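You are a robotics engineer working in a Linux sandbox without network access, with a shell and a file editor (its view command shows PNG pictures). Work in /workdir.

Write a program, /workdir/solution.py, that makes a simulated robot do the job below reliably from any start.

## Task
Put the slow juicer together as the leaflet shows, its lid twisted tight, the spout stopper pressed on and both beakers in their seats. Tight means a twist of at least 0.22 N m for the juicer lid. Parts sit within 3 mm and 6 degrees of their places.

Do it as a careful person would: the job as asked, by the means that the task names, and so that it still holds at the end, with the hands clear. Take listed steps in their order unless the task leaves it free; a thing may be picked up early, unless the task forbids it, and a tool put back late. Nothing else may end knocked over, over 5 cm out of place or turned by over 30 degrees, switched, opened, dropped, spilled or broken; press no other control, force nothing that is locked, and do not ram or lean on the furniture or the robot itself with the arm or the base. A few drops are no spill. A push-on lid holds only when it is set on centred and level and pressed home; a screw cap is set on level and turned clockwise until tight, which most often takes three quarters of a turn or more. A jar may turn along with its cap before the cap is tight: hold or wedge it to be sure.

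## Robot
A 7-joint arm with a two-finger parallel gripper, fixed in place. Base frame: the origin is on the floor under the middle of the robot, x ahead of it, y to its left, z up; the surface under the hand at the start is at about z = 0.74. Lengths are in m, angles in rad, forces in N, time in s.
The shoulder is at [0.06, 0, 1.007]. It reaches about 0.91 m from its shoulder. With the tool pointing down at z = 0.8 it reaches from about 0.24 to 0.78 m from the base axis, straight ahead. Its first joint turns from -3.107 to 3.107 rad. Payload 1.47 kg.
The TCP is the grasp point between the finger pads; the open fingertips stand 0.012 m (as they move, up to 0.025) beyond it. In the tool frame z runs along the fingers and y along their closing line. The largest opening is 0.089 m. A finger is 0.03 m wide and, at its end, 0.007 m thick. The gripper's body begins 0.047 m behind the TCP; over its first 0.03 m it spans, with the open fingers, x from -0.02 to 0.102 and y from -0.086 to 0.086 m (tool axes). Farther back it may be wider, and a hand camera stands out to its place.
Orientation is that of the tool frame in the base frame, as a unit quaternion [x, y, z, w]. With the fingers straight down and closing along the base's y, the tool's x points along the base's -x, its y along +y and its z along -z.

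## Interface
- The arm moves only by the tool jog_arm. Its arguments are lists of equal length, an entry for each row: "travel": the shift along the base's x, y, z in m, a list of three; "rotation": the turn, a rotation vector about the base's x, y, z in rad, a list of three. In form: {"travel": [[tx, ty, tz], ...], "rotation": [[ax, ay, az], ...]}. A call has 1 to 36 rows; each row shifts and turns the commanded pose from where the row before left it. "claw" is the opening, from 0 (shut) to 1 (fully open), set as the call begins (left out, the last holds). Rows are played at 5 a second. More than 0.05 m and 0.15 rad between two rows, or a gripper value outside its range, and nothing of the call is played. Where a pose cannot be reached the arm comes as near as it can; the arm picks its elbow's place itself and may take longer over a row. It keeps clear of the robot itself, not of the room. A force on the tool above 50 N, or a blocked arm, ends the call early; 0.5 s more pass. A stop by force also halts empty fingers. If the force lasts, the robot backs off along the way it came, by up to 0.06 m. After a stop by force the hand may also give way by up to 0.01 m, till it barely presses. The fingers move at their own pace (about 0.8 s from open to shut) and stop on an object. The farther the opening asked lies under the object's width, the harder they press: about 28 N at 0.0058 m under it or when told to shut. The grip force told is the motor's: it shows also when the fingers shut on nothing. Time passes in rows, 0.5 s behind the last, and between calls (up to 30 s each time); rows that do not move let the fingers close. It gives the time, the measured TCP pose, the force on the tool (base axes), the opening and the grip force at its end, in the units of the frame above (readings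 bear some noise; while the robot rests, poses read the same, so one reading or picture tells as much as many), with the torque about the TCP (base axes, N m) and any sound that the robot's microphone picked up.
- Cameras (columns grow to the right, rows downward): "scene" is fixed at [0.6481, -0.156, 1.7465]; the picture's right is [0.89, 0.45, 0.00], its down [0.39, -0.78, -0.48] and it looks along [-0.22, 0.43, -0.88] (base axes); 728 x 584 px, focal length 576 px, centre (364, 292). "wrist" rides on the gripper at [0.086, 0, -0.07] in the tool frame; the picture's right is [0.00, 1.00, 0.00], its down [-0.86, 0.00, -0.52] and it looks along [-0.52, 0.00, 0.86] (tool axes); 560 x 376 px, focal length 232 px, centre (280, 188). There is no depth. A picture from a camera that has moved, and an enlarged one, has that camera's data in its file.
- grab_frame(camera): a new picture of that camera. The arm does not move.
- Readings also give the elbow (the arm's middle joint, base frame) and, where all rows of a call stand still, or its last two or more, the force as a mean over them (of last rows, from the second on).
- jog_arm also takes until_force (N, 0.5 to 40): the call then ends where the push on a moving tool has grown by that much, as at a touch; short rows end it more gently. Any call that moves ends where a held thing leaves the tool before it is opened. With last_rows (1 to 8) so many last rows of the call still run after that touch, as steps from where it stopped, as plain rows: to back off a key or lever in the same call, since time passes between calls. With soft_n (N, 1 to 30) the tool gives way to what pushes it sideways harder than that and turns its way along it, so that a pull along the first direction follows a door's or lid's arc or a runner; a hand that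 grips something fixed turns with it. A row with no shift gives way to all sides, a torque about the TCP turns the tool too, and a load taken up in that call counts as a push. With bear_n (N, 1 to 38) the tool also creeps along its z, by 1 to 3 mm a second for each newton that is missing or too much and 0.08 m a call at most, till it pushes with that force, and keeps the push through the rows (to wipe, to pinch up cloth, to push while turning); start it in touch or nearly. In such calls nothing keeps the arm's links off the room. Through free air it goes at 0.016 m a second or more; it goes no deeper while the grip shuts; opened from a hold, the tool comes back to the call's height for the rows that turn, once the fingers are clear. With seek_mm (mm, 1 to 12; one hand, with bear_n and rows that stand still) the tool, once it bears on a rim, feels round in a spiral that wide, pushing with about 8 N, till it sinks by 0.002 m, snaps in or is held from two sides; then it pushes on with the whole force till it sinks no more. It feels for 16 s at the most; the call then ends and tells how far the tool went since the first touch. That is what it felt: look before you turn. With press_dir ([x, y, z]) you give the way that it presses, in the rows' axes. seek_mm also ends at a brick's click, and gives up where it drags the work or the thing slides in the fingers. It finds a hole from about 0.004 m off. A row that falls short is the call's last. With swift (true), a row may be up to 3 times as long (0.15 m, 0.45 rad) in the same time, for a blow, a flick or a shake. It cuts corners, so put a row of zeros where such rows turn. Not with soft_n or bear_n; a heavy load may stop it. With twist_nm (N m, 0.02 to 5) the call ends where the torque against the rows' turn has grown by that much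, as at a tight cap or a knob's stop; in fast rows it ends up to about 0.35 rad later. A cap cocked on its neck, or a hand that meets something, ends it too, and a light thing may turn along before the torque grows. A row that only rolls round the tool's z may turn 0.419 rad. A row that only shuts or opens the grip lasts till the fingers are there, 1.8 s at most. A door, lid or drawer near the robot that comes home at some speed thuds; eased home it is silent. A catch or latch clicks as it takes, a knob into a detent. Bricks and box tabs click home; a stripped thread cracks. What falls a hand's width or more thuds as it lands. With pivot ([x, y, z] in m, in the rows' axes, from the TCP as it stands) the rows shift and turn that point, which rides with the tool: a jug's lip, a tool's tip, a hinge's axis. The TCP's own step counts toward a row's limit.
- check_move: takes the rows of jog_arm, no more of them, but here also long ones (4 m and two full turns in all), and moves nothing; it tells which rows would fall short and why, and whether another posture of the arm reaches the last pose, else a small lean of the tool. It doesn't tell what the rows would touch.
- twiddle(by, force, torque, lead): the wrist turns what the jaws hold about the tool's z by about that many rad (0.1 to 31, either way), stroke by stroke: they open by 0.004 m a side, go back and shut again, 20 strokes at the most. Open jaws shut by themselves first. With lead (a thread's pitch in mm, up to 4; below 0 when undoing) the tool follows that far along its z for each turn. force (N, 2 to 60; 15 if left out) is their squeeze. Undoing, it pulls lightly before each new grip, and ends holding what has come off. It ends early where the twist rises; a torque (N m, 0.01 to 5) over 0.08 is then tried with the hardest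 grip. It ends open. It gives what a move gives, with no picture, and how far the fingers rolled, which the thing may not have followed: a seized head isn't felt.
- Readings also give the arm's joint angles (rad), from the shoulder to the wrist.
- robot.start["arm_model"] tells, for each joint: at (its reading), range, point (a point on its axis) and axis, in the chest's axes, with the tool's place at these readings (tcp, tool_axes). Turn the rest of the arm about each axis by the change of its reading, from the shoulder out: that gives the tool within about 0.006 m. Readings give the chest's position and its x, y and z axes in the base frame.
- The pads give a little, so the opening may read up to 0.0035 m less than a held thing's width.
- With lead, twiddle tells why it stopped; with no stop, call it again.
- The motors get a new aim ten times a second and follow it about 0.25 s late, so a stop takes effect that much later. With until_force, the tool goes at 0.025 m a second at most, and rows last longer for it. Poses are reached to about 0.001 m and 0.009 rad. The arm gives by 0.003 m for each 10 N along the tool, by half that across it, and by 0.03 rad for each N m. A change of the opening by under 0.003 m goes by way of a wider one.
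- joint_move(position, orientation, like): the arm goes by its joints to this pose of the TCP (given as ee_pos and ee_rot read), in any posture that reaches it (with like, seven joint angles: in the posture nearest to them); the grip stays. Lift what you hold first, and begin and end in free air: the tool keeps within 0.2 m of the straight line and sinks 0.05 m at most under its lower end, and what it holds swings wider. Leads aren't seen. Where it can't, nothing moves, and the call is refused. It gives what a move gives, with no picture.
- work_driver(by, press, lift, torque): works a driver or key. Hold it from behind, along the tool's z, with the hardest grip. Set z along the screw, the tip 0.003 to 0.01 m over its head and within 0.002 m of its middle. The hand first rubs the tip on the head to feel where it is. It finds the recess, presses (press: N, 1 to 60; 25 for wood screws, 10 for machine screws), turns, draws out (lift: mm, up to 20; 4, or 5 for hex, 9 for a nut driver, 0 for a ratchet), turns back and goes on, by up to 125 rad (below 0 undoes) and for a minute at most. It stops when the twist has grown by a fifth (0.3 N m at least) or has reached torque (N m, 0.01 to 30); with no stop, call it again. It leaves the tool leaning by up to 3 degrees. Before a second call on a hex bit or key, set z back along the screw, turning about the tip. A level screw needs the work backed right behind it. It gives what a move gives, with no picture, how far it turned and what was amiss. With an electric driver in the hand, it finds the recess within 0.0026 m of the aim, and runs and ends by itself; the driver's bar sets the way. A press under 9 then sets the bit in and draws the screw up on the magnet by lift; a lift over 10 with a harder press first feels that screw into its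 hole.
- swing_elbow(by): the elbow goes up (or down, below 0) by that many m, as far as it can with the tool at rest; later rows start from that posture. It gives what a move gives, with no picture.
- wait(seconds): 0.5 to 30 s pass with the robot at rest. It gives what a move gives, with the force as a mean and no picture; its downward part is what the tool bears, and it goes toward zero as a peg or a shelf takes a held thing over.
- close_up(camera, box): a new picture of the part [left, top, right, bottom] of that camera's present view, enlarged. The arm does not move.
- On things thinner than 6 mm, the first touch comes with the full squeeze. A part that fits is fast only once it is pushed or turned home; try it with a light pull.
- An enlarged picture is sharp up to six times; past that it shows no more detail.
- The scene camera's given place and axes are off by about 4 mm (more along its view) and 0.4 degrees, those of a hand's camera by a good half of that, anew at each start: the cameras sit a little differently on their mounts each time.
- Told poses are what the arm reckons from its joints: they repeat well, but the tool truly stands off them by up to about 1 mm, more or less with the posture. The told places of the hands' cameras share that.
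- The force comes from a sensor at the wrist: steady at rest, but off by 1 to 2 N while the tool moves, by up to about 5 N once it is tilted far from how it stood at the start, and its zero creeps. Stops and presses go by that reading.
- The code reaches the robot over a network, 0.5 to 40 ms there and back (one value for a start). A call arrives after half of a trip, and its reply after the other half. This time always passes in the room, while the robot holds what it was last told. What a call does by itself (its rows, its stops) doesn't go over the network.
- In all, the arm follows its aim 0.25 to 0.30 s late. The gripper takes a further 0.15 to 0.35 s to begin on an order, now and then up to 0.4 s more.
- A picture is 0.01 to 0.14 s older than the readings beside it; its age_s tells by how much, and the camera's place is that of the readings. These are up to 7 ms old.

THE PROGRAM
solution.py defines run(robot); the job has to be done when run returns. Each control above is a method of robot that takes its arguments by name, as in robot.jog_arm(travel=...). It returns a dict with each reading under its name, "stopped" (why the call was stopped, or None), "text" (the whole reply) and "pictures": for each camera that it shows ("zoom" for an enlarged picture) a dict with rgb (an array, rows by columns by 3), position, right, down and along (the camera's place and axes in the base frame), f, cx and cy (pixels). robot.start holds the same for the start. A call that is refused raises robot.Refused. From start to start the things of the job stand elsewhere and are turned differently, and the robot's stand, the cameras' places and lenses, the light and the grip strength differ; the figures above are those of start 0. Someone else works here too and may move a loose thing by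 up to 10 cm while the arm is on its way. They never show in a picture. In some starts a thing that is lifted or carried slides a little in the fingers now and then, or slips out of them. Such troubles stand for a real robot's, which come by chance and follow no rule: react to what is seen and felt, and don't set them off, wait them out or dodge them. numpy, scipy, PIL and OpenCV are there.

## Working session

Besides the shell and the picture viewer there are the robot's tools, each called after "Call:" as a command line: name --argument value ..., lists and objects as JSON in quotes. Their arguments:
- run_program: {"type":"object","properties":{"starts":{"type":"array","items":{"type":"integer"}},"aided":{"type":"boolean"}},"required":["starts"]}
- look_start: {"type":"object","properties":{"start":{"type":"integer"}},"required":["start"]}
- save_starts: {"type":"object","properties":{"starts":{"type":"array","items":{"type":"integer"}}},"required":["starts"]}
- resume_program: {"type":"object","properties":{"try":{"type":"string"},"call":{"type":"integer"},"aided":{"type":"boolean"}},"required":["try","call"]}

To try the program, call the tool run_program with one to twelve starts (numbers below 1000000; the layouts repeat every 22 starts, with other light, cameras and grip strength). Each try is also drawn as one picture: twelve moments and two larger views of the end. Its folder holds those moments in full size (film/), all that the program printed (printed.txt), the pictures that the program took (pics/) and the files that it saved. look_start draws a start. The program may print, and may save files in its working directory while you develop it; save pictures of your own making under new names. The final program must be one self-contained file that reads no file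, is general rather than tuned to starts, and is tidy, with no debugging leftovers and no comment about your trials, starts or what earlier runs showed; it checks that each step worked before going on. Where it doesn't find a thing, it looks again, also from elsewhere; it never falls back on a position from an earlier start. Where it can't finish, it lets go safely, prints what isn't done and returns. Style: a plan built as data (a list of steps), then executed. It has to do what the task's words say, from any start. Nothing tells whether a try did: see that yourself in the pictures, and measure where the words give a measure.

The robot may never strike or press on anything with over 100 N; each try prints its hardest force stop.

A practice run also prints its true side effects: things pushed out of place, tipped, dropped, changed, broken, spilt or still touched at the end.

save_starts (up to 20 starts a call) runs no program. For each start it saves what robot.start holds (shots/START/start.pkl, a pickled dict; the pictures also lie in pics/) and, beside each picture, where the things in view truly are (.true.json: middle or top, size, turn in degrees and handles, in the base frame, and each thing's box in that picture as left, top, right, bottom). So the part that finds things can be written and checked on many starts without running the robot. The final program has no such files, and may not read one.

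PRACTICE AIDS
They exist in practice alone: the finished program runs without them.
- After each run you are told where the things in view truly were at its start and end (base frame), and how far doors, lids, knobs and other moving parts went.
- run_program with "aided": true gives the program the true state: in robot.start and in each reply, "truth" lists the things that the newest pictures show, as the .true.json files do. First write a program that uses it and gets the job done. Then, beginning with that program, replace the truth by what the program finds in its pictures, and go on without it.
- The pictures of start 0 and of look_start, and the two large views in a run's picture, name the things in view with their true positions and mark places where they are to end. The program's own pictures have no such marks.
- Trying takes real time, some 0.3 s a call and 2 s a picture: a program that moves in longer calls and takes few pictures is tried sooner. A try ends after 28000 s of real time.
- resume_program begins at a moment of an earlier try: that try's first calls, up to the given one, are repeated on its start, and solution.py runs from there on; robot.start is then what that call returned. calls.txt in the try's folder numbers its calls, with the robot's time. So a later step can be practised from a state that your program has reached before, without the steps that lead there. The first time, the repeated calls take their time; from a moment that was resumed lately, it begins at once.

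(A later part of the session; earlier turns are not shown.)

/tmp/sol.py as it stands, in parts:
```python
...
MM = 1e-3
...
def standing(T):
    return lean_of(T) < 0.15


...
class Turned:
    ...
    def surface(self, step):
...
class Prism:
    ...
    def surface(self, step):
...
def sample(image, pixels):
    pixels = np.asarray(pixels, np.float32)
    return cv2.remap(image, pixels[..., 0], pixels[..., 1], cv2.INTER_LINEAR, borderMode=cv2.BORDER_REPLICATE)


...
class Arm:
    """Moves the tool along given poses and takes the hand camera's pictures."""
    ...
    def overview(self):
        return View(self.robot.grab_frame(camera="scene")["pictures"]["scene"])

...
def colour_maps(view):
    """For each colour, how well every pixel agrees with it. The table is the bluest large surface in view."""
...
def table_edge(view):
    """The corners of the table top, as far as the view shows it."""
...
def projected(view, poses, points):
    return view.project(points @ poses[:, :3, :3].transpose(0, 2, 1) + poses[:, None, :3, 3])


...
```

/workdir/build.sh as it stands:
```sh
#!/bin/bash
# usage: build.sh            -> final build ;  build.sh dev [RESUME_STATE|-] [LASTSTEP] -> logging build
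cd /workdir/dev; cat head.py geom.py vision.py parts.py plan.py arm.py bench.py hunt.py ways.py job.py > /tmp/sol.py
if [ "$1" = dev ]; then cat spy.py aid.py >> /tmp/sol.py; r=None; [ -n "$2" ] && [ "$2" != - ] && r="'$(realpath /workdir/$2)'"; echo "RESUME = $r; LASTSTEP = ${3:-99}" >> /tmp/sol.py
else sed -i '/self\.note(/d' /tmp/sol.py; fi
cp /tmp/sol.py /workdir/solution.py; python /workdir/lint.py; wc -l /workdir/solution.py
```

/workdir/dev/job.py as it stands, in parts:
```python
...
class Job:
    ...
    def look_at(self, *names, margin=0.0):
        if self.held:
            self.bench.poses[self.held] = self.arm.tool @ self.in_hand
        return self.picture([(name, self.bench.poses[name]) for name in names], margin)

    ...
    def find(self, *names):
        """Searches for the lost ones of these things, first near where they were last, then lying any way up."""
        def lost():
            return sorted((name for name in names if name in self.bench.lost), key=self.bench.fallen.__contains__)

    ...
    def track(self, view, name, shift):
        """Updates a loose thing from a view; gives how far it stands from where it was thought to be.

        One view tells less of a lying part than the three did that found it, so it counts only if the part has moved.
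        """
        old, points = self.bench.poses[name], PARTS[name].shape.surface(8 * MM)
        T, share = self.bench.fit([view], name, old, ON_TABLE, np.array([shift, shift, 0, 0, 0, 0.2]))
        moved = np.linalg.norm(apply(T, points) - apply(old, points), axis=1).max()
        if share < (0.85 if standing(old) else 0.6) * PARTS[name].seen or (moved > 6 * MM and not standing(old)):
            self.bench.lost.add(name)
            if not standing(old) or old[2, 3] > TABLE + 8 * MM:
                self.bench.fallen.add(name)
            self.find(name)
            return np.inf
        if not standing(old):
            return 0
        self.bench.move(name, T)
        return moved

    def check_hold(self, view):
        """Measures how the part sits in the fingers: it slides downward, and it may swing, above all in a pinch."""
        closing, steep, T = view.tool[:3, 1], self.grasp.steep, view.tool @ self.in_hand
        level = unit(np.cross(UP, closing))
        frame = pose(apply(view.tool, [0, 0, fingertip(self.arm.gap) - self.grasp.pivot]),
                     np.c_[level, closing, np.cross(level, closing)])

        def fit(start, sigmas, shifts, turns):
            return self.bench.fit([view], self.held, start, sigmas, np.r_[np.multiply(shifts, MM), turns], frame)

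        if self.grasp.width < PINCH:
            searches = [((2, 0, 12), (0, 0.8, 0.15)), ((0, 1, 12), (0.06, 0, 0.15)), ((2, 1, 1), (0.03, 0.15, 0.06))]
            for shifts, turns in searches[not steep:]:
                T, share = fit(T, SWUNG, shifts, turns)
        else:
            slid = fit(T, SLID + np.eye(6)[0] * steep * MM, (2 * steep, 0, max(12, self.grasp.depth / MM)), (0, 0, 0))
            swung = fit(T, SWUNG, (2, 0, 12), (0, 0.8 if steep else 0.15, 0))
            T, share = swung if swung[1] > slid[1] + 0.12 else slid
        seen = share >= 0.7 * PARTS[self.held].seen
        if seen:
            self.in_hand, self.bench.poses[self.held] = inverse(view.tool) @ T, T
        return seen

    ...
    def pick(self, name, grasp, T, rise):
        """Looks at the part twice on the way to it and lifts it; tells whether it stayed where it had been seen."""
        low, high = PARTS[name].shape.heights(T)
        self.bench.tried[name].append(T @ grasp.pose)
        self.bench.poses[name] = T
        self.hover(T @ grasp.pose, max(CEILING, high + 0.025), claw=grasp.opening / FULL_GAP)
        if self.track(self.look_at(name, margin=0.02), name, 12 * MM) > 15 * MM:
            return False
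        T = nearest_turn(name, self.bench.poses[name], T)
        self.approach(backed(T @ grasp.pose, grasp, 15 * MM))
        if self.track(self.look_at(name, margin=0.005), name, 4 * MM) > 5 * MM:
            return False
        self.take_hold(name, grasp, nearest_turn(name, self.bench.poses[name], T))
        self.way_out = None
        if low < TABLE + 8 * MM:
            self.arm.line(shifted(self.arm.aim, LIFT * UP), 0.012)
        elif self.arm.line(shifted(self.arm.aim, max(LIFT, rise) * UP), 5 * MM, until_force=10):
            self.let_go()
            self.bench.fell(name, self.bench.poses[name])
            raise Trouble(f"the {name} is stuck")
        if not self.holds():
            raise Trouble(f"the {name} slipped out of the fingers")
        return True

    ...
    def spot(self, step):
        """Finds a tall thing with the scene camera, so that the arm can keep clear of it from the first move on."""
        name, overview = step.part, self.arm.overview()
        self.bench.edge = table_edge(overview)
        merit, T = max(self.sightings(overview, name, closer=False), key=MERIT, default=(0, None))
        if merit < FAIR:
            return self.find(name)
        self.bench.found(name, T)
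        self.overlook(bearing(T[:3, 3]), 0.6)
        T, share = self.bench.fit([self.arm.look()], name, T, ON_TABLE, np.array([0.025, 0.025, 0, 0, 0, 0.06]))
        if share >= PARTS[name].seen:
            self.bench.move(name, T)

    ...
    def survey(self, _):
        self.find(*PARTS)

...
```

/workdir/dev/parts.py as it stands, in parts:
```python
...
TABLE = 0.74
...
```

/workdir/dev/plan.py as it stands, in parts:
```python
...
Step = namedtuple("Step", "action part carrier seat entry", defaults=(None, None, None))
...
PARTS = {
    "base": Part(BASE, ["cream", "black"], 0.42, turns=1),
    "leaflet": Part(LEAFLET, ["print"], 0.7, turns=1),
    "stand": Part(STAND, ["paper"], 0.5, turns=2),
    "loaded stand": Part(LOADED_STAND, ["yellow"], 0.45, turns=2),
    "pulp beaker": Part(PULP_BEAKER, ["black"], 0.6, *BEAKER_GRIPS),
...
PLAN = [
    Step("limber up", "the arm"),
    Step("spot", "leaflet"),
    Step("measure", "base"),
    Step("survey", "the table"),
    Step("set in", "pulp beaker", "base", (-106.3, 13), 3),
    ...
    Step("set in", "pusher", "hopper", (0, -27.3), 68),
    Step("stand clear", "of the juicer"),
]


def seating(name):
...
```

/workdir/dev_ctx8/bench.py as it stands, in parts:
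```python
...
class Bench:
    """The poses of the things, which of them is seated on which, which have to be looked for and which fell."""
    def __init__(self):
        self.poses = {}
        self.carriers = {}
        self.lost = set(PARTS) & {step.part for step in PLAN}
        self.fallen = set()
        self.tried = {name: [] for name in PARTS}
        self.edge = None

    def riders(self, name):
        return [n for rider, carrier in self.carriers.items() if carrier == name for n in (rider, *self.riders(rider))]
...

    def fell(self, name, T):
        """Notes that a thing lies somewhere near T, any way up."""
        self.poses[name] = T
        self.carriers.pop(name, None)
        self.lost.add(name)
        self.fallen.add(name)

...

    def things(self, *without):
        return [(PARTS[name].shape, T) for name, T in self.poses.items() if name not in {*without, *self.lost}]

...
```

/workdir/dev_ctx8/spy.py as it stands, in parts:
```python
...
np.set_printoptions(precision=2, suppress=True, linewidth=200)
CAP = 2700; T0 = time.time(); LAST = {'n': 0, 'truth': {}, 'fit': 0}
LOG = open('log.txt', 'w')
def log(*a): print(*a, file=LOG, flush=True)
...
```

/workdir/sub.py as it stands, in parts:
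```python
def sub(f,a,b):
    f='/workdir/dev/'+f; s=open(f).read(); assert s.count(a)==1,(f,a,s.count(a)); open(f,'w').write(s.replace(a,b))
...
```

```bash
cd /workdir; rm -rf dev_ctx9; cp -r dev dev_ctx9; cat > tmp/e1.py <<'E'
from sub import *
sub('bench.py', '''        self.edge = None
''', '''        self.edge = None
        self.bare = 0
''')
sub('bench.py', '''    def things(self, *without):''', '''    def review(self, overview, *without):
        """Counts a loose thing as lost when the scene camera shows table in its place that it has not shown before."""
        table = cv2.blur(colour_maps(overview)["table"], (3, 3))
        for name in (set(self.poses) & set(WANTED)) - {*self.carriers, *without}:
            pixels = projected(overview, self.poses[name][None], PARTS[name].shape.surface(8 * MM))
            self.note(name, np.mean(sample(table - self.bare, pixels) > 0.5))
            if np.mean(sample(table - self.bare, pixels) > 0.5) > 0.15:
                self.lost.add(name)
        self.bare = np.maximum(self.bare, table)

    def things(self, *without):''')
sub('bench.py', 'self.lost = set(PARTS) & {step.part for step in PLAN}', 'self.lost = set(WANTED)')
sub('plan.py', '''    Step("stand clear", "of the juicer"),
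]
''', '''    Step("stand clear", "of the juicer"),
]
WANTED = [name for name in PARTS if any(step.part == name for step in PLAN)]
''')
sub('job.py', '''        if self.track(self.look_at(name, margin=0.02), name, 12 * MM) > 15 * MM:
            return False
''', '''        if not self.is_unchanged(name, 20 * MM, 15 * MM):
            return False
''')
sub('job.py', '''        if self.track(self.look_at(name, margin=0.005), name, 4 * MM) > 5 * MM:
            return False
''', '''        if not self.is_unchanged(name, 5 * MM, 5 * MM):
            return False
''')
sub('job.py', '''    def check_hold(self, view):''', '''    def is_unchanged(self, name, margin, slack):
        """Tells whether a part and the things round it are still where they were seen, and finds those that are not."""
        self.bench.review(self.arm.overview(), name)
        moved = self.track(self.look_at(name, margin=margin), name, 0.8 * slack)
        unchanged = moved < slack and not self.bench.lost
        self.find(*WANTED)
        return unchanged

    def check_hold(self, view):''')
sub('job.py', '''        self.bench.edge = table_edge(overview)
''', '''        self.bench.edge = table_edge(overview)
        self.bench.review(overview)
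''')
sub('job.py', 'self.find(*PARTS)', 'self.find(*WANTED)')
sub('job.py', '''"""Looks at the part twice on the way to it and lifts it; tells whether it stayed where it had been seen."""''', '''"""Looks twice on the way to the part and lifts it; tells whether all stayed as it had been seen."""''')
E
PYTHONPATH=. python tmp/e1.py
cat >> dev/spy.py <<'E'
def _bnote(self, name, share):
    if share > 0.06: log(f"    review {name} {share:.2f}")
Bench.note = _bnote
_overview = Arm.overview
def _spyoverview(self):
    v = _overview(self); cv2.imwrite(f"scene{LAST['n']:03d}.jpg", v.rgb[..., ::-1].astype(np.uint8), [cv2.IMWRITE_JPEG_QUALITY, 92]); return v
Arm.overview = _spyoverview
E
grep -n "pickle.dump(dict(step" dev/aid.py; ./build.sh dev; cat lint.py | head -30
```

```text
16:    pickle.dump(dict(step=k, n=LAST['n'], corr=job.arm.correction, bench=job.bench.__dict__), open(f'state{k}.pkl', 'wb'))
2067 /workdir/solution.py
import ast,sys,builtins
t=ast.parse(open('/workdir/solution.py').read())
top={n.name for n in t.body if isinstance(n,(ast.FunctionDef,ast.ClassDef))}
G=set(top)|set(dir(builtins))
for n in t.body:
    for x in ast.walk(n):
        if isinstance(n,(ast.Assign,)) and isinstance(x,ast.Name) and isinstance(x.ctx,ast.Store): G.add(x.id)
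        if isinstance(x,ast.alias): G.add((x.asname or x.name).split('.')[0])
def funcs(b):
    for n in b:
        if isinstance(n,ast.FunctionDef): yield n
        if isinstance(n,ast.ClassDef): yield from funcs(n.body)
for f in funcs(t.body):
    loc={x.arg for x in ast.walk(f) if isinstance(x,ast.arg)}|{x.id for x in ast.walk(f) if isinstance(x,ast.Name) and isinstance(x.ctx,ast.Store)}
    inner={x.name for x in ast.walk(f) if isinstance(x,(ast.FunctionDef,ast.ExceptHandler)) and x is not f}
    called={x.func.id for x in ast.walk(f) if isinstance(x,ast.Call) and isinstance(x.func,ast.Name)}
    for s in loc&called&top: print('SHADOW',f.name,s)
    for x in ast.walk(f):
        if isinstance(x,ast.Name) and isinstance(x.ctx,ast.Load) and x.id not in loc|G|inner: print('UNDEFINED',f.name,x.id)
```

```bash
cd /workdir; cat > tmp/e1.py <<'E'
from sub import *
sub('bench.py', '''                self.lost.add(name)
        self.bare''', '''                self.lose(name)
        self.bare''')
sub('bench.py', '''    def fell(self, name, T):''', '''    def lose(self, name):
        """Notes that a thing is no longer where it was seen."""
        self.lost.add(name)
        if not standing(self.poses[name]) or self.poses[name][2, 3] > TABLE + 8 * MM:
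            self.fallen.add(name)

    def fell(self, name, T):''')
sub('job.py', '''            self.bench.lost.add(name)
            if not standing(old) or old[2, 3] > TABLE + 8 * MM:
                self.bench.fallen.add(name)
''', '''            self.bench.lose(name)
''')
E
PYTHONPATH=. python tmp/e1.py; sed -n 473,539p runs/025_start61/log.txt | ./c.sh 170 | grep -vE "swing" | tail -42
```

```text
 #490 t=1042.8 n=13 [226.8 428.6 1160.3] F [0.2 0.3 0.1] gap 53.6 0.0 
 fit182 lid 0.13 d [-7.9 15.2 -0.0] [0.0 0.0 0.0] at [214.7 313.8 -0.0] err [-14.2 -1.2 -4.0] tilt 94/0.0
 #494 t=1046.7 n=8 [308.6 231.2 1159.9] F [-0.2 0.3 0.2] gap 53.6 0.0 
 fit183 lid 0.10 d [1.7 9.2 -0.4] [0.0 0.0 0.0] at [215.8 324.7 -0.4] err [-13.1 9.7 -4.4] tilt 94/0.0
 #498 t=1051.8 n=14 [607.0 -56.0 1160.0] F [-0.1 0.2 0.0] gap 53.6 0.0 
 #501 t=1058.7 n=25 [43.5 549.3 1160.2] F [0.2 0.3 0.1] gap 53.6 0.1 
 #504 t=1064.2 n=17 [568.2 277.3 1160.3] F [-0.1 0.1 0.3] gap 53.6 0.1 
 #507 t=1068.0 n=10 [372.9 487.8 1160.3] F [-0.1 0.4 0.1] gap 53.6 0.1 
 fit184 lid 0.12 d [0.4 -5.7 1.1] [0.0 0.0 0.0] at [214.6 301.3 1.1] err [-14.3 -13.7 -2.9] tilt 94/0.0
 #511 t=1072.4 n=11 [72.2 503.4 1159.4] F [0.1 0.1 0.2] gap 53.6 0.1 
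 #514 t=1080.0 n=25 claw=1.00 [121.5 581.2 938.1] F [0.1 0.1 0.0] gap 88.8 0.1 
 #517 t=1085.2 n=17 claw=1.00 [76.2 655.3 938.3] F [0.1 0.0 0.2] gap 88.8 0.0 
 #521 t=1091.6 n=18 claw=1.00 [27.2 583.3 938.5] F [0.4 0.1 0.0] gap 88.8 0.0 
 any185 lid nothing at [ 75. 604. 780.]
 #525 t=1104.8 n=36 claw=1.00 [292.7 497.8 1138.8] F [0.3 0.3 0.0] gap 88.8 0.1 
 #526 t=1107.0 n=8 claw=1.00 [351.0 458.3 1139.9] F [0.5 0.2 0.1] gap 88.8 0.0 
 #529 t=1112.5 n=19 claw=1.00 [324.3 509.9 1147.4] F [0.1 -0.2 0.5] gap 88.8 0.0 
 #532 t=1118.0 n=19 claw=1.00 [267.6 502.2 1140.3] F [0.5 0.3 -0.1] gap 88.8 0.1 
 any186 lid merit 0.33 at [325. 492. 203.] tilt 9.8 err [ 96.5 176.8 149.5] true tilt 94
 #535 t=1139.7 n=22 [426.1 340.0 1160.0] F [0.1 0.3 0.3] gap 88.8 0.1 
 #538 t=1147.0 n=23 claw=1.00 [249.0 252.4 951.7] F [0.5 0.1 0.4] gap 88.8 0.0 
 #542 t=1153.3 n=18 claw=1.00 [243.0 339.7 952.3] F [0.6 0.3 0.3] gap 88.8 0.1 
 #545 t=1158.5 n=18 claw=1.00 [166.5 297.4 951.8] F [0.5 0.1 -0.1] gap 88.8 0.1 
 any187 lid merit 1.46 at [229. 316. 54.] tilt 94.0 err [-0.2 0.6 0.2] true tilt 94
 #548 t=1192.9 n=14 claw=0.61 [273.2 326.6 915.4] F [0.5 0.4 -0.2] gap 53.6 0.1 
 fit188 lid 0.37 d [-1.2 -1.2 0.2] [-0.1 0.2 -0.0] at [189.7 284.8 57.3] err [0.8 -0.4 -0.2] tilt 94/94.0
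 #552 t=1201.5 n=7 until_force=8 [313.5 309.6 821.9] F [0.8 0.2 0.3] gap 53.6 0.1 
 fit189 lid 0.38 d [-0.4 -1.0 0.1] [-0.1 0.2 -0.0] at [189.2 285.4 57.1] err [0.1 0.2 -0.4] tilt 94/94.0
 #556 t=1204.6 n=1 [305.3 312.5 817.8] F [0.7 0.3 0.1] gap 53.6 0.1 
 #557 t=1207.2 n=10 until_force=5 [274.0 326.2 801.4] F [0.6 0.2 0.2] gap 53.6 0.1 
 #558 t=1208.5 n=1 claw=0.00 [274.1 326.2 801.3] F [0.8 0.5 0.2] gap 39.7 27.9 
 #559 t=1209.7 n=3 [273.6 325.8 836.7] F [0.3 0.2 0.0] gap 0.0 17.6 
set in lid: the lid slipped out of the fingers
 #560 t=1211.2 n=1 claw=0.61 [273.8 325.9 837.0] F [0.5 0.3 0.0] gap 53.6 0.1 
 #561 t=1219.4 n=36 [228.8 303.6 1350.4] F [-0.1 -0.4 0.8] gap 53.6 0.1 
 #562 t=1222.2 n=11 [220.1 299.3 1159.4] F [0.2 0.0 0.1] gap 53.6 0.0 
 #566 t=1230.8 n=25 claw=1.00 [238.8 267.0 952.2] F [0.5 0.1 0.3] gap 88.4 0.0 
 #569 t=1236.0 n=18 claw=1.00 [227.5 353.4 952.7] F [0.4 -0.1 0.3] gap 88.4 0.1 
 #572 t=1241.2 n=18 claw=1.00 [153.7 307.8 952.7] F [0.4 0.2 0.1] gap 88.4 0.1 
 any190 lid merit 1.47 at [223. 333. 54.] tilt 94.0 err [0.3 0.3 0.2] true tilt 94
CAP
real 2728
```

```bash
cd /workdir; sed -n 473,539p runs/025_start61/log.txt | grep -E "#55[6-9]" | cut -c1-220; grep -h "any.*lid merit 1" runs/02*/log.txt | cut -c1-120; grep -B3 -h "slipped out of the fingers\|did not close" runs/02[2-5]*/log.txt | grep -E "^[a-z]" | sort | uniq -c; python - <<'E'
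import cv2,numpy as np
a=[cv2.imread(f'/workdir/runs/025_start61/fit{n}.jpg') for n in (188,189)]
cv2.imwrite('/workdir/tmp/o.png',np.hstack(a))
E
```

```text
  #556 jog_a t=1204.6 n=1  [305.3, 312.5, 817.8] F [0.7, 0.3, 0.1] M [-0.07, 0.0, 0.05] gap 53.6 0.1 q37 -1.834 -3.042   
  #557 jog_a t=1207.2 n=10 until_force=5 [274.0, 326.2, 801.4] F [0.6, 0.2, 0.2] M [-0.07, -0.02, 0.02] gap 53.6 0.1 q37 -1.789 -2.88   
  #558 jog_a t=1208.5 n=1 claw=0.00 [274.1, 326.2, 801.3] F [0.8, 0.5, 0.2] M [-0.09, -0.02, 0.05] gap 39.7 27.9 q37 -1.789 -2.88   
  #559 jog_a t=1209.7 n=3  [273.6, 325.8, 836.7] F [0.3, 0.2, 0.0] M [-0.05, -0.01, 0.01] gap 0.0 17.6 q37 -1.721 -2.834   
  any132 lid merit 1.63 at [234. 514.  50.] tilt 0.0 26s err [-1.  -0.1  0. ] true tilt 0
  any147 lid merit 1.52 at [385. 472. 215.] tilt 20.4 15s err [ 0.4  0.3 -0.2] true tilt 21
  any154 lid merit 1.71 at [332. 437.  50.] tilt 0.0 33s err [ 0.  -1.1  0. ] true tilt 0
  any141 lid merit 1.80 at [339. 459.  50.] tilt 0.0 50s err [-0.4  0.8  0. ] true tilt 0
  any187 lid merit 1.46 at [229. 316.  54.] tilt 94.0 41s err [-0.2  0.6  0.2] true tilt 94
  any190 lid merit 1.47 at [223. 333.  54.] tilt 94.0 32s err [0.3 0.3 0.2] true tilt 94
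      1 set in lid: the lid slipped out of the fingers
```

View /workdir/tmp/o.png

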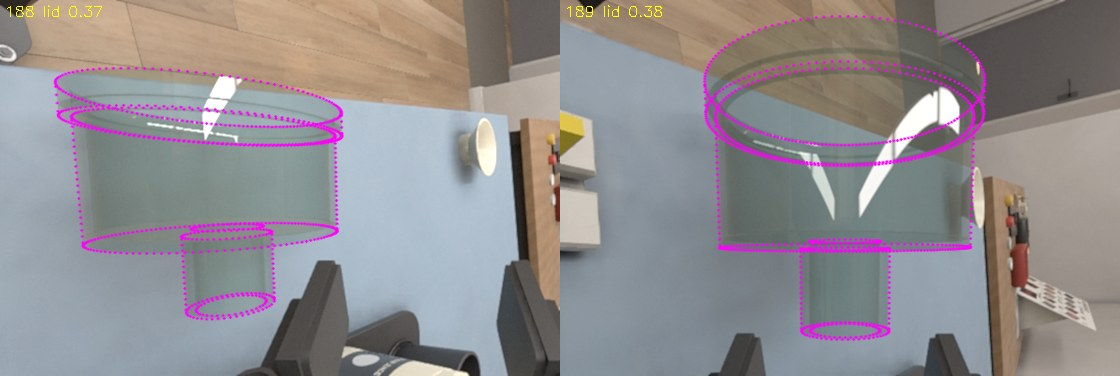

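```bash
cd /workdir; ./build.sh dev; sed -i 's/^CAP = 2700/CAP = 3600/' dev/spy.py; ./build.sh dev
```

```text
2071 /workdir/solution.py
2071 /workdir/solution.py
```

Call:
run_program --starts '[61,62,63,66,67,68,69,70]' --aided true

```text
start 61: the program ran to its end; ended at 690 s after 409 calls; force stops 0; side effects: none; picture: runs/026_start61/film.png
truly, at the start (base frame, m): juicer base middle [0.319, 0.499, 0.815], turned -57.0 degrees; juice beaker middle [-0.043, 0.743, 0.78], turned -40.0 degrees; pulp beaker middle [0.494, 0.14, 0.78], turned -37.0 degrees; juice sieve middle [0.049, 0.45, 0.755], turned -7.0 degrees; juicer bowl middle [0.136, 0.797, 0.767], turned -137.0 degrees; pulp gate middle [0.222, 0.376, 0.762], turned -65.0 degrees; sealing ring middle [0.648, 0.202, 0.746], turned 8.0 degrees; wiper cage middle [0.674, 0.433, 0.773], turned 51.0 degrees; strainer basket middle [0.483, 0.309, 0.781], turned 46.0 degrees; juicer auger middle [0.35, 0.198, 0.782], turned -95.0 degrees; feed hopper middle [-0.093, 0.622, 0.76], turned -74.0 degrees; food pusher middle [0.448, 0.072, 0.783], turned -111.0 degrees; spout stopper middle [0.139, 0.391, 0.75], turned -25.0 degrees; juicer lid middle [0.077, 0.601, 0.79], turned -45.0 degrees; small drying stand middle [0.222, 0.376, 0.746], turned -65.0 degrees
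truly, at the end (base frame, m): juicer base middle [0.319, 0.499, 0.815], turned -57.0 degrees; juice beaker middle [0.377, 0.41, 0.793], turned -52.0 degrees; pulp beaker middle [0.261, 0.589, 0.793], turned 56.0 degrees; juice sieve middle [0.377, 0.411, 0.83], turned -4.0 degrees; juicer bowl middle [0.32, 0.498, 0.882], turned -57.0 degrees; pulp gate middle [0.273, 0.573, 0.877], turned 33.0 degrees; wiper cage middle [0.32, 0.5, 0.893], turned 130.0 degrees; strainer basket middle [0.319, 0.5, 0.901], turned 78.0 degrees; juicer auger middle [0.319, 0.5, 0.916], turned -63.0 degrees; feed hopper middle [0.32, 0.5, 1.008], turned -110.0 degrees; food pusher middle [0.32, 0.5, 1.004], turned -60.0 degrees; spout stopper middle [0.365, 0.428, 0.881], turned 21.0 degrees; juicer lid middle [0.319, 0.5, 0.952], turned 111.0 degrees
The juicer is put together.
real 1479

start 62: the program ran to its end; ended at 829 s after 459 calls; force stops 0; side effects: none; picture: runs/026_start62/film.png
truly, at the start (base frame, m): juicer base middle [0.486, 0.37, 0.815], turned -45.0 degrees; juice beaker middle [0.134, 0.623, 0.78], turned -143.0 degrees; pulp beaker middle [0.701, -0.056, 0.78], turned -36.0 degrees; juice sieve middle [0.323, 0.295, 0.755], turned 29.0 degrees; juicer bowl middle [0.291, 0.722, 0.767], turned -2.0 degrees; pulp gate middle [0.462, 0.17, 0.762], turned -14.0 degrees; sealing ring middle [0.38, 0.232, 0.746], turned 156.0 degrees; wiper cage middle [0.762, 0.253, 0.773], turned -50.0 degrees; strainer basket middle [0.604, 0.132, 0.781], turned -139.0 degrees; juicer auger middle [0.774, 0.023, 0.782], turned -18.0 degrees; feed hopper middle [0.211, 0.367, 0.76], turned 127.0 degrees; food pusher middle [0.728, 0.102,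 0.783], turned 132.0 degrees; spout stopper middle [0.63, 0.432, 0.75], turned 6.0 degrees; juicer lid middle [0.251, 0.506, 0.79], turned -45.0 degrees; small drying stand middle [0.462, 0.17, 0.746], turned -14.0 degrees
truly, at the end (base frame, m): juicer base middle [0.486, 0.37, 0.815], turned -45.0 degrees; juice beaker middle [0.561, 0.295, 0.793], turned 97.0 degrees; pulp beaker middle [0.411, 0.445, 0.793], turned 110.0 degrees; juice sieve middle [0.562, 0.296, 0.83], turned -46.0 degrees; juicer bowl middle [0.487, 0.368, 0.882], turned -46.0 degrees; pulp gate middle [0.426, 0.432, 0.877], turned 44.0 degrees; wiper cage middle [0.486, 0.369, 0.893], turned -36.0 degrees; strainer basket middle [0.487, 0.368, 0.901], turned -111.0 degrees; juicer auger middle [0.485, 0.369, 0.916], turned 25.0 degrees; feed hopper middle [0.486, 0.369, 1.008], turned 142.0 degrees; food pusher middle [0.486, 0.37, 1.004], turned 165.0 degrees; spout stopper middle [0.545, 0.308, 0.881], turned 110.0 degrees; juicer lid middle [0.486, 0.369, 0.952], turned 109.0 degrees; small drying stand middle [0.463, 0.169, 0.746], turned -14.0 degrees
set in bowl: stopped in row 1: the held thing left the tool
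set in hopper: stopped in row 17: the held thing left the tool
The juicer is put together.
real 1752

start 63: the program ran to its end; ended at 658 s after 392 calls; force stops 0; side effects: none; picture: runs/026_start63/film.png
truly, at the start (base frame, m): juicer base middle [0.481, 0.382, 0.815], turned -45.0 degrees; juice beaker middle [0.19, 0.623, 0.78], turned 5.0 degrees; pulp beaker middle [0.749, 0.037, 0.78], turned -36.0 degrees; juice sieve middle [0.332, 0.305, 0.755], turned 168.0 degrees; juicer bowl middle [0.386, 0.692, 0.767], turned -41.0 degrees; pulp gate middle [0.438, 0.201, 0.762], turned -36.0 degrees; sealing ring middle [0.489, 0.233, 0.746], turned 32.0 degrees; wiper cage middle [0.616, 0.171, 0.773], turned -81.0 degrees; strainer basket middle [0.515, 0.087, 0.781], turned 131.0 degrees; juicer auger middle [0.838, 0.225, 0.782], turned 57.0 degrees; feed hopper middle [0.034, 0.59, 0.76], turned 33.0 degrees; food pusher middle [0.684, 0.259, 0.783], turned -145.0 degrees; spout stopper middle [0.227, 0.32, 0.75], turned -156.0 degrees; juicer lid middle [0.222, 0.45, 0.79], turned 51.0 degrees; small drying stand middle [0.438, 0.201, 0.746], turned -36.0 degrees
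truly, at the end (base frame, m): juicer base middle [0.481, 0.382, 0.815], turned -45.0 degrees; juice beaker middle [0.556, 0.307, 0.793], turned -101.0 degrees; pulp beaker middle [0.407, 0.457, 0.793], turned -54.0 degrees; juice sieve middle [0.557, 0.308, 0.83], turned 93.0 degrees; juicer bowl middle [0.483, 0.38, 0.882], turned -46.0 degrees; pulp gate middle [0.421, 0.444, 0.877], turned 44.0 degrees; wiper cage middle [0.482, 0.381, 0.893], turned -67.0 degrees; strainer basket middle [0.481, 0.381, 0.901], turned 160.0 degrees; juicer auger middle [0.481, 0.381, 0.916], turned 87.0 degrees; feed hopper middle [0.481, 0.381, 1.008], turned -36.0 degrees; food pusher middle [0.481, 0.381, 1.004], turned -124.0 degrees; spout stopper middle [0.54, 0.32, 0.881], turned 95.0 degrees; juicer lid middle [0.481, 0.381, 0.952], turned -151.0 degrees; small drying stand middle [0.438, 0.201, 0.746], turned -36.0 degrees
The juicer is put together.
real 1462

start 66: the program ran to its end; ended at 682 s after 400 calls; force stops 0; side effects: none; picture: runs/026_start66/film.png
truly, at the start (base frame, m): juicer base middle [0.408, 0.485, 0.815], turned 143.0 degrees; juice beaker middle [0.076, 0.801, 0.78], turned -113.0 degrees; pulp beaker middle [0.691, 0.026, 0.78], turned -23.0 degrees; juice sieve middle [0.2, 0.359, 0.755], turned 164.0 degrees; juicer bowl middle [0.272, 0.785, 0.767], turned 44.0 degrees; pulp gate middle [0.32, 0.373, 0.762], turned -12.0 degrees; sealing ring middle [0.337, 0.286, 0.746], turned 58.0 degrees; wiper cage middle [0.63, 0.34, 0.773], turned 34.0 degrees; strainer basket middle [0.574, 0.198, 0.781], turned -15.0 degrees; juicer auger middle [0.803, 0.219, 0.782], turned 117.0 degrees; feed hopper middle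 [-0.01, 0.704, 0.76], turned -136.0 degrees; food pusher middle [0.449, 0.234, 0.783], turned -171.0 degrees; spout stopper middle [0.339, 0.215, 0.75], turned 170.0 degrees; juicer lid middle [0.127, 0.552, 0.79], turned 50.0 degrees
truly, at the end (base frame, m): juicer base middle [0.408, 0.485, 0.815], turned 143.0 degrees; juice beaker middle [0.323, 0.55, 0.793], turned 150.0 degrees; pulp beaker middle [0.492, 0.422, 0.793], turned -45.0 degrees; juice sieve middle [0.324, 0.55, 0.83], turned -163.0 degrees; juicer bowl middle [0.405, 0.487, 0.882], turned 142.0 degrees; pulp gate middle [0.476, 0.432, 0.877], turned -128.0 degrees; wiper cage middle [0.406, 0.486, 0.893], turned 57.0 degrees; strainer basket middle [0.407, 0.486, 0.901], turned 23.0 degrees; juicer auger middle [0.407, 0.484, 0.916], turned 154.0 degrees; feed hopper middle [0.407, 0.485, 1.008], turned -164.0 degrees; food pusher middle [0.407, 0.485, 1.004], turned -140.0 degrees; spout stopper middle [0.34, 0.538, 0.881], turned -91.0 degrees; juicer lid middle [0.407, 0.486, 0.952], turned -163.0 degrees; small drying stand middle [0.32, 0.373, 0.746], turned -12.0 degrees
The juicer is put together.
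real 1513

start 67: the program ran to its end; ended at 663 s after 398 calls; force stops 0; side effects: none; picture: runs/026_start67/film.png
truly, at the start (base frame, m): juicer base middle [0.444, 0.395, 0.815], turned -40.0 degrees; juice beaker middle [0.143, 0.738, 0.78], turned -142.0 degrees; pulp beaker middle [0.518, 0.111, 0.78], turned -141.0 degrees; juice sieve middle [0.26, 0.358, 0.755], turned 179.0 degrees; juicer bowl middle [0.25, 0.617, 0.767], turned -51.0 degrees; pulp gate middle [0.382, 0.194, 0.762], turned -49.0 degrees; sealing ring middle [0.678, 0.315, 0.746], turned -88.0 degrees; wiper cage middle [0.783, 0.26, 0.773], turned -138.0 degrees; strainer basket middle [0.6, 0.203, 0.781], turned -117.0 degrees; juicer auger middle [0.562, 0.002, 0.782], turned 90.0 degrees; feed hopper middle [0.063, 0.597, 0.76], turned -150.0 degrees; food pusher middle [0.798, 0.097, 0.783], turned 17.0 degrees; spout stopper middle [0.457, 0.56, 0.75], turned 101.0 degrees; juicer lid middle [0.164, 0.477, 0.79], turned -144.0 degrees; small drying stand middle [0.382, 0.194, 0.746], turned -49.0 degrees
truly, at the end (base frame, m): juicer base middle [0.445, 0.395, 0.815], turned -40.0 degrees; juice beaker middle [0.527, 0.327, 0.793], turned -122.0 degrees; pulp beaker middle [0.363, 0.463, 0.793], turned -31.0 degrees; juice sieve middle [0.528, 0.328, 0.83], turned 95.0 degrees; juicer bowl middle [0.446, 0.394, 0.882], turned -41.0 degrees; pulp gate middle [0.379, 0.453, 0.877], turned 49.0 degrees; wiper cage middle [0.445, 0.395, 0.893], turned -133.0 degrees; strainer basket middle [0.445, 0.395, 0.901], turned -84.0 degrees; juicer auger middle [0.444, 0.394, 0.916], turned 139.0 degrees; feed hopper middle [0.445, 0.395, 1.008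], turned 165.0 degrees; food pusher middle [0.445, 0.395, 1.004], turned 62.0 degrees; spout stopper middle [0.509, 0.34, 0.881], turned -31.0 degrees; juicer lid middle [0.444, 0.395, 0.952], turned 15.0 degrees; small drying stand middle [0.382, 0.193, 0.746], turned -49.0 degrees
The juicer is put together.
real 1426

start 68: the program ran to its end; ended at 711 s after 407 calls; force stops 0; side effects: none; picture: runs/026_start68/film.png
truly, at the start (base frame, m): juicer base middle [0.523, 0.393, 0.815], turned -30.0 degrees; juice beaker middle [0.165, 0.628, 0.78], turned -35.0 degrees; pulp beaker middle [0.779, 0.032, 0.78], turned 56.0 degrees; juice sieve middle [0.178, 0.411, 0.755], turned -50.0 degrees; juicer bowl middle [0.303, 0.723, 0.767], turned 105.0 degrees; pulp gate middle [0.402, 0.215, 0.762], turned -8.0 degrees; sealing ring middle [0.631, 0.162, 0.746], turned 126.0 degrees; wiper cage middle [0.828, 0.231, 0.773], turned -91.0 degrees; strainer basket middle [0.554, 0.129, 0.781], turned -131.0 degrees; juicer auger middle [0.7, -0.073, 0.782], turned -133.0 degrees; feed hopper middle [0.079, 0.527, 0.76], turned -48.0 degrees; food pusher middle [0.744, 0.106, 0.783], turned 44.0 degrees; spout stopper middle [0.315, 0.37, 0.75], turned -36.0 degrees; juicer lid middle [0.241, 0.531, 0.79], turned -45.0 degrees; small drying stand middle [0.402, 0.215, 0.746], turned -8.0 degrees
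truly, at the end (base frame, m): juicer base middle [0.517, 0.323, 0.815], turned -36.0 degrees; juice beaker middle [0.603, 0.26, 0.793], turned -131.0 degrees; pulp beaker middle [0.431, 0.386, 0.793], turned 65.0 degrees; juice sieve middle [0.603, 0.26, 0.83], turned -146.0 degrees; juicer bowl middle [0.519, 0.322, 0.882], turned -37.0 degrees; pulp gate middle [0.448, 0.376, 0.877], turned 53.0 degrees; wiper cage middle [0.517, 0.323, 0.893], turned -68.0 degrees; strainer basket middle [0.517, 0.323, 0.901], turned -108.0 degrees; juicer auger middle [0.517, 0.323, 0.916], turned -95.0 degrees; feed hopper middle [0.517, 0.324, 1.008], turned -80.0 degrees; food pusher middle [0.518, 0.323, 1.004], turned 58.0 degrees; spout stopper middle [0.585, 0.272, 0.881], turned -134.0 degrees; juicer lid middle [0.517, 0.323, 0.952], turned 104.0 degrees; small drying stand middle [0.403, 0.215, 0.746], turned -7.0 degrees
measure base: the base is no longer where it was seen
The juicer is put together.
real 1530

start 69: the program ran to its end; ended at 2078 s after 943 calls; force stops 0; side effects: none; picture: runs/026_start69/film.png
truly, at the start (base frame, m): juicer base middle [0.476, 0.466, 0.815], turned -55.0 degrees; juice beaker middle [0.205, 0.647, 0.78], turned 111.0 degrees; pulp beaker middle [0.754, -0.008, 0.78], turned -64.0 degrees; juice sieve middle [0.318, 0.384, 0.755], turned 131.0 degrees; juicer bowl middle [0.326, 0.738, 0.767], turned -32.0 degrees; pulp gate middle [0.419, 0.201, 0.762], turned -29.0 degrees; sealing ring middle [0.551, 0.198, 0.746], turned -63.0 degrees; wiper cage middle [0.741, 0.236, 0.773], turned -163.0 degrees; strainer basket middle [0.622, 0.145, 0.781], turned -150.0 degrees; juicer auger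 middle [0.621, 0.301, 0.782], turned -55.0 degrees; feed hopper middle [0.007, 0.66, 0.76], turned 113.0 degrees; food pusher middle [0.459, 0.268, 0.783], turned -54.0 degrees; spout stopper middle [0.394, 0.299, 0.75], turned -170.0 degrees; juicer lid middle [0.165, 0.461, 0.79], turned -61.0 degrees; small drying stand middle [0.419, 0.201, 0.746], turned -29.0 degrees
truly, at the end (base frame, m): juicer base middle [0.414, 0.519, 0.815], turned -54.0 degrees; juice beaker middle [0.476, 0.433, 0.793], turned -3.0 degrees; pulp beaker middle [0.352, 0.605, 0.793], turned 61.0 degrees; juice sieve middle [0.476, 0.433, 0.83], turned 137.0 degrees; juicer bowl middle [0.415, 0.518, 0.882], turned -54.0 degrees; pulp gate middle [0.709, 0.025, 0.742], turned 2.0 degrees; sealing ring middle [0.551, 0.198, 0.746], turned -63.0 degrees; wiper cage middle [0.741, 0.236, 0.773], turned -163.0 degrees; strainer basket middle [0.622, 0.145, 0.781], turned -150.0 degrees; juicer auger middle [0.621, 0.301, 0.782], turned -55.0 degrees; feed hopper middle [0.007, 0.66, 0.76], turned 113.0 degrees; food pusher middle [0.459, 0.268, 0.783], turned -54.0 degrees; spout stopper middle [0.464, 0.451, 0.881], turned -62.0 degrees; juicer lid middle [0.165, 0.461, 0.79], turned -61.0 degrees; small drying stand middle [0.418, 0.201, 0.746], turned -29.0 degrees
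measure base: the base is no longer where it was seen
set in gate: stopped in row 15: the held thing left the tool
set in gate: stopped in row 21: the held thing left the tool
set in gate: the gate could not be picked up for its seat
set in gate: stopped in row 7: the held thing left the tool
set in gate: the fingers did not close on the gate
set in gate: stopped in row 1: the held thing left the tool
Not done: set in gate; set in ring; set in cage; set in basket; set in auger; set in lid; tighten lid; set in hopper; set in pusher
real 2977

start 70: the program ran to its end; ended at 1517 s after 712 calls; force stops 0; side effects: none; picture: runs/026_start70/film.png
truly, at the start (base frame, m): juicer base middle [0.462, 0.378, 0.815], turned -45.0 degrees; juice beaker middle [0.137, 0.624, 0.78], turned -32.0 degrees; pulp beaker middle [0.66, -0.015, 0.78], turned -23.0 degrees; juice sieve middle [0.351, 0.247, 0.755], turned -59.0 degrees; juicer bowl middle [0.337, 0.657, 0.767], turned 53.0 degrees; pulp gate middle [0.446, 0.169, 0.762], turned -44.0 degrees; sealing ring middle [0.3, 0.364, 0.746], turned 54.0 degrees; wiper cage middle [0.818, 0.139, 0.773], turned 150.0 degrees; strainer basket middle [0.553, 0.135, 0.781], turned 7.0 degrees; juicer auger middle [0.433, 0.051, 0.782], turned 171.0 degrees; feed hopper middle [0.031, 0.561, 0.76], turned -17.0 degrees; food pusher middle [0.671, 0.227, 0.783], turned -91.0 degrees; spout stopper middle [0.603, 0.392, 0.75], turned 45.0 degrees; juicer lid middle [0.189, 0.434, 0.79], turned -47.0 degrees; small drying stand middle [0.446, 0.169, 0.746], turned -44.0 degrees
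truly, at the end (base frame, m): juicer base middle [0.462, 0.378, 0.815], turned -45.0 degrees; juice beaker middle [0.538, 0.304, 0.793], turned -152.0 degrees; pulp beaker middle [0.387, 0.454, 0.793], turned 99.0 degrees; juice sieve middle [0.538, 0.304, 0.83], turned -89.0 degrees; juicer bowl middle [0.463, 0.377, 0.882], turned -46.0 degrees; pulp gate middle [0.446, 0.169, 0.762], turned -44.0 degrees; sealing ring middle [0.3, 0.364, 0.746], turned 54.0 degrees; wiper cage middle [0.818, 0.139, 0.773], turned 150.0 degrees; strainer basket middle [0.553, 0.135, 0.781], turned 7.0 degrees; juicer auger middle [0.433, 0.051, 0.782], turned 171.0 degrees; feed hopper middle [0.031, 0.561, 0.76], turned -17.0 degrees; food pusher middle [0.671, 0.227, 0.783], turned -91.0 degrees; spout stopper middle [0.552, 0.4, 0.751], turned -1.0 degrees; juicer lid middle [0.189, 0.434, 0.79], turned -47.0 degrees; small drying stand middle [0.446, 0.169, 0.746], turned -44.0 degrees
press on stopper: stopped in row 8: the held thing left the tool
press on stopper: the stopper is nowhere to be seen
press on stopper: the stopper is nowhere to be seen
press on stopper: the stopper is nowhere to be seen
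press on stopper: the stopper is nowhere to be seen
Not done: press on stopper; set in gate; set in ring; set in cage; set in basket; set in auger; set in lid; tighten lid; set in hopper; set in pusher
real 2239
```

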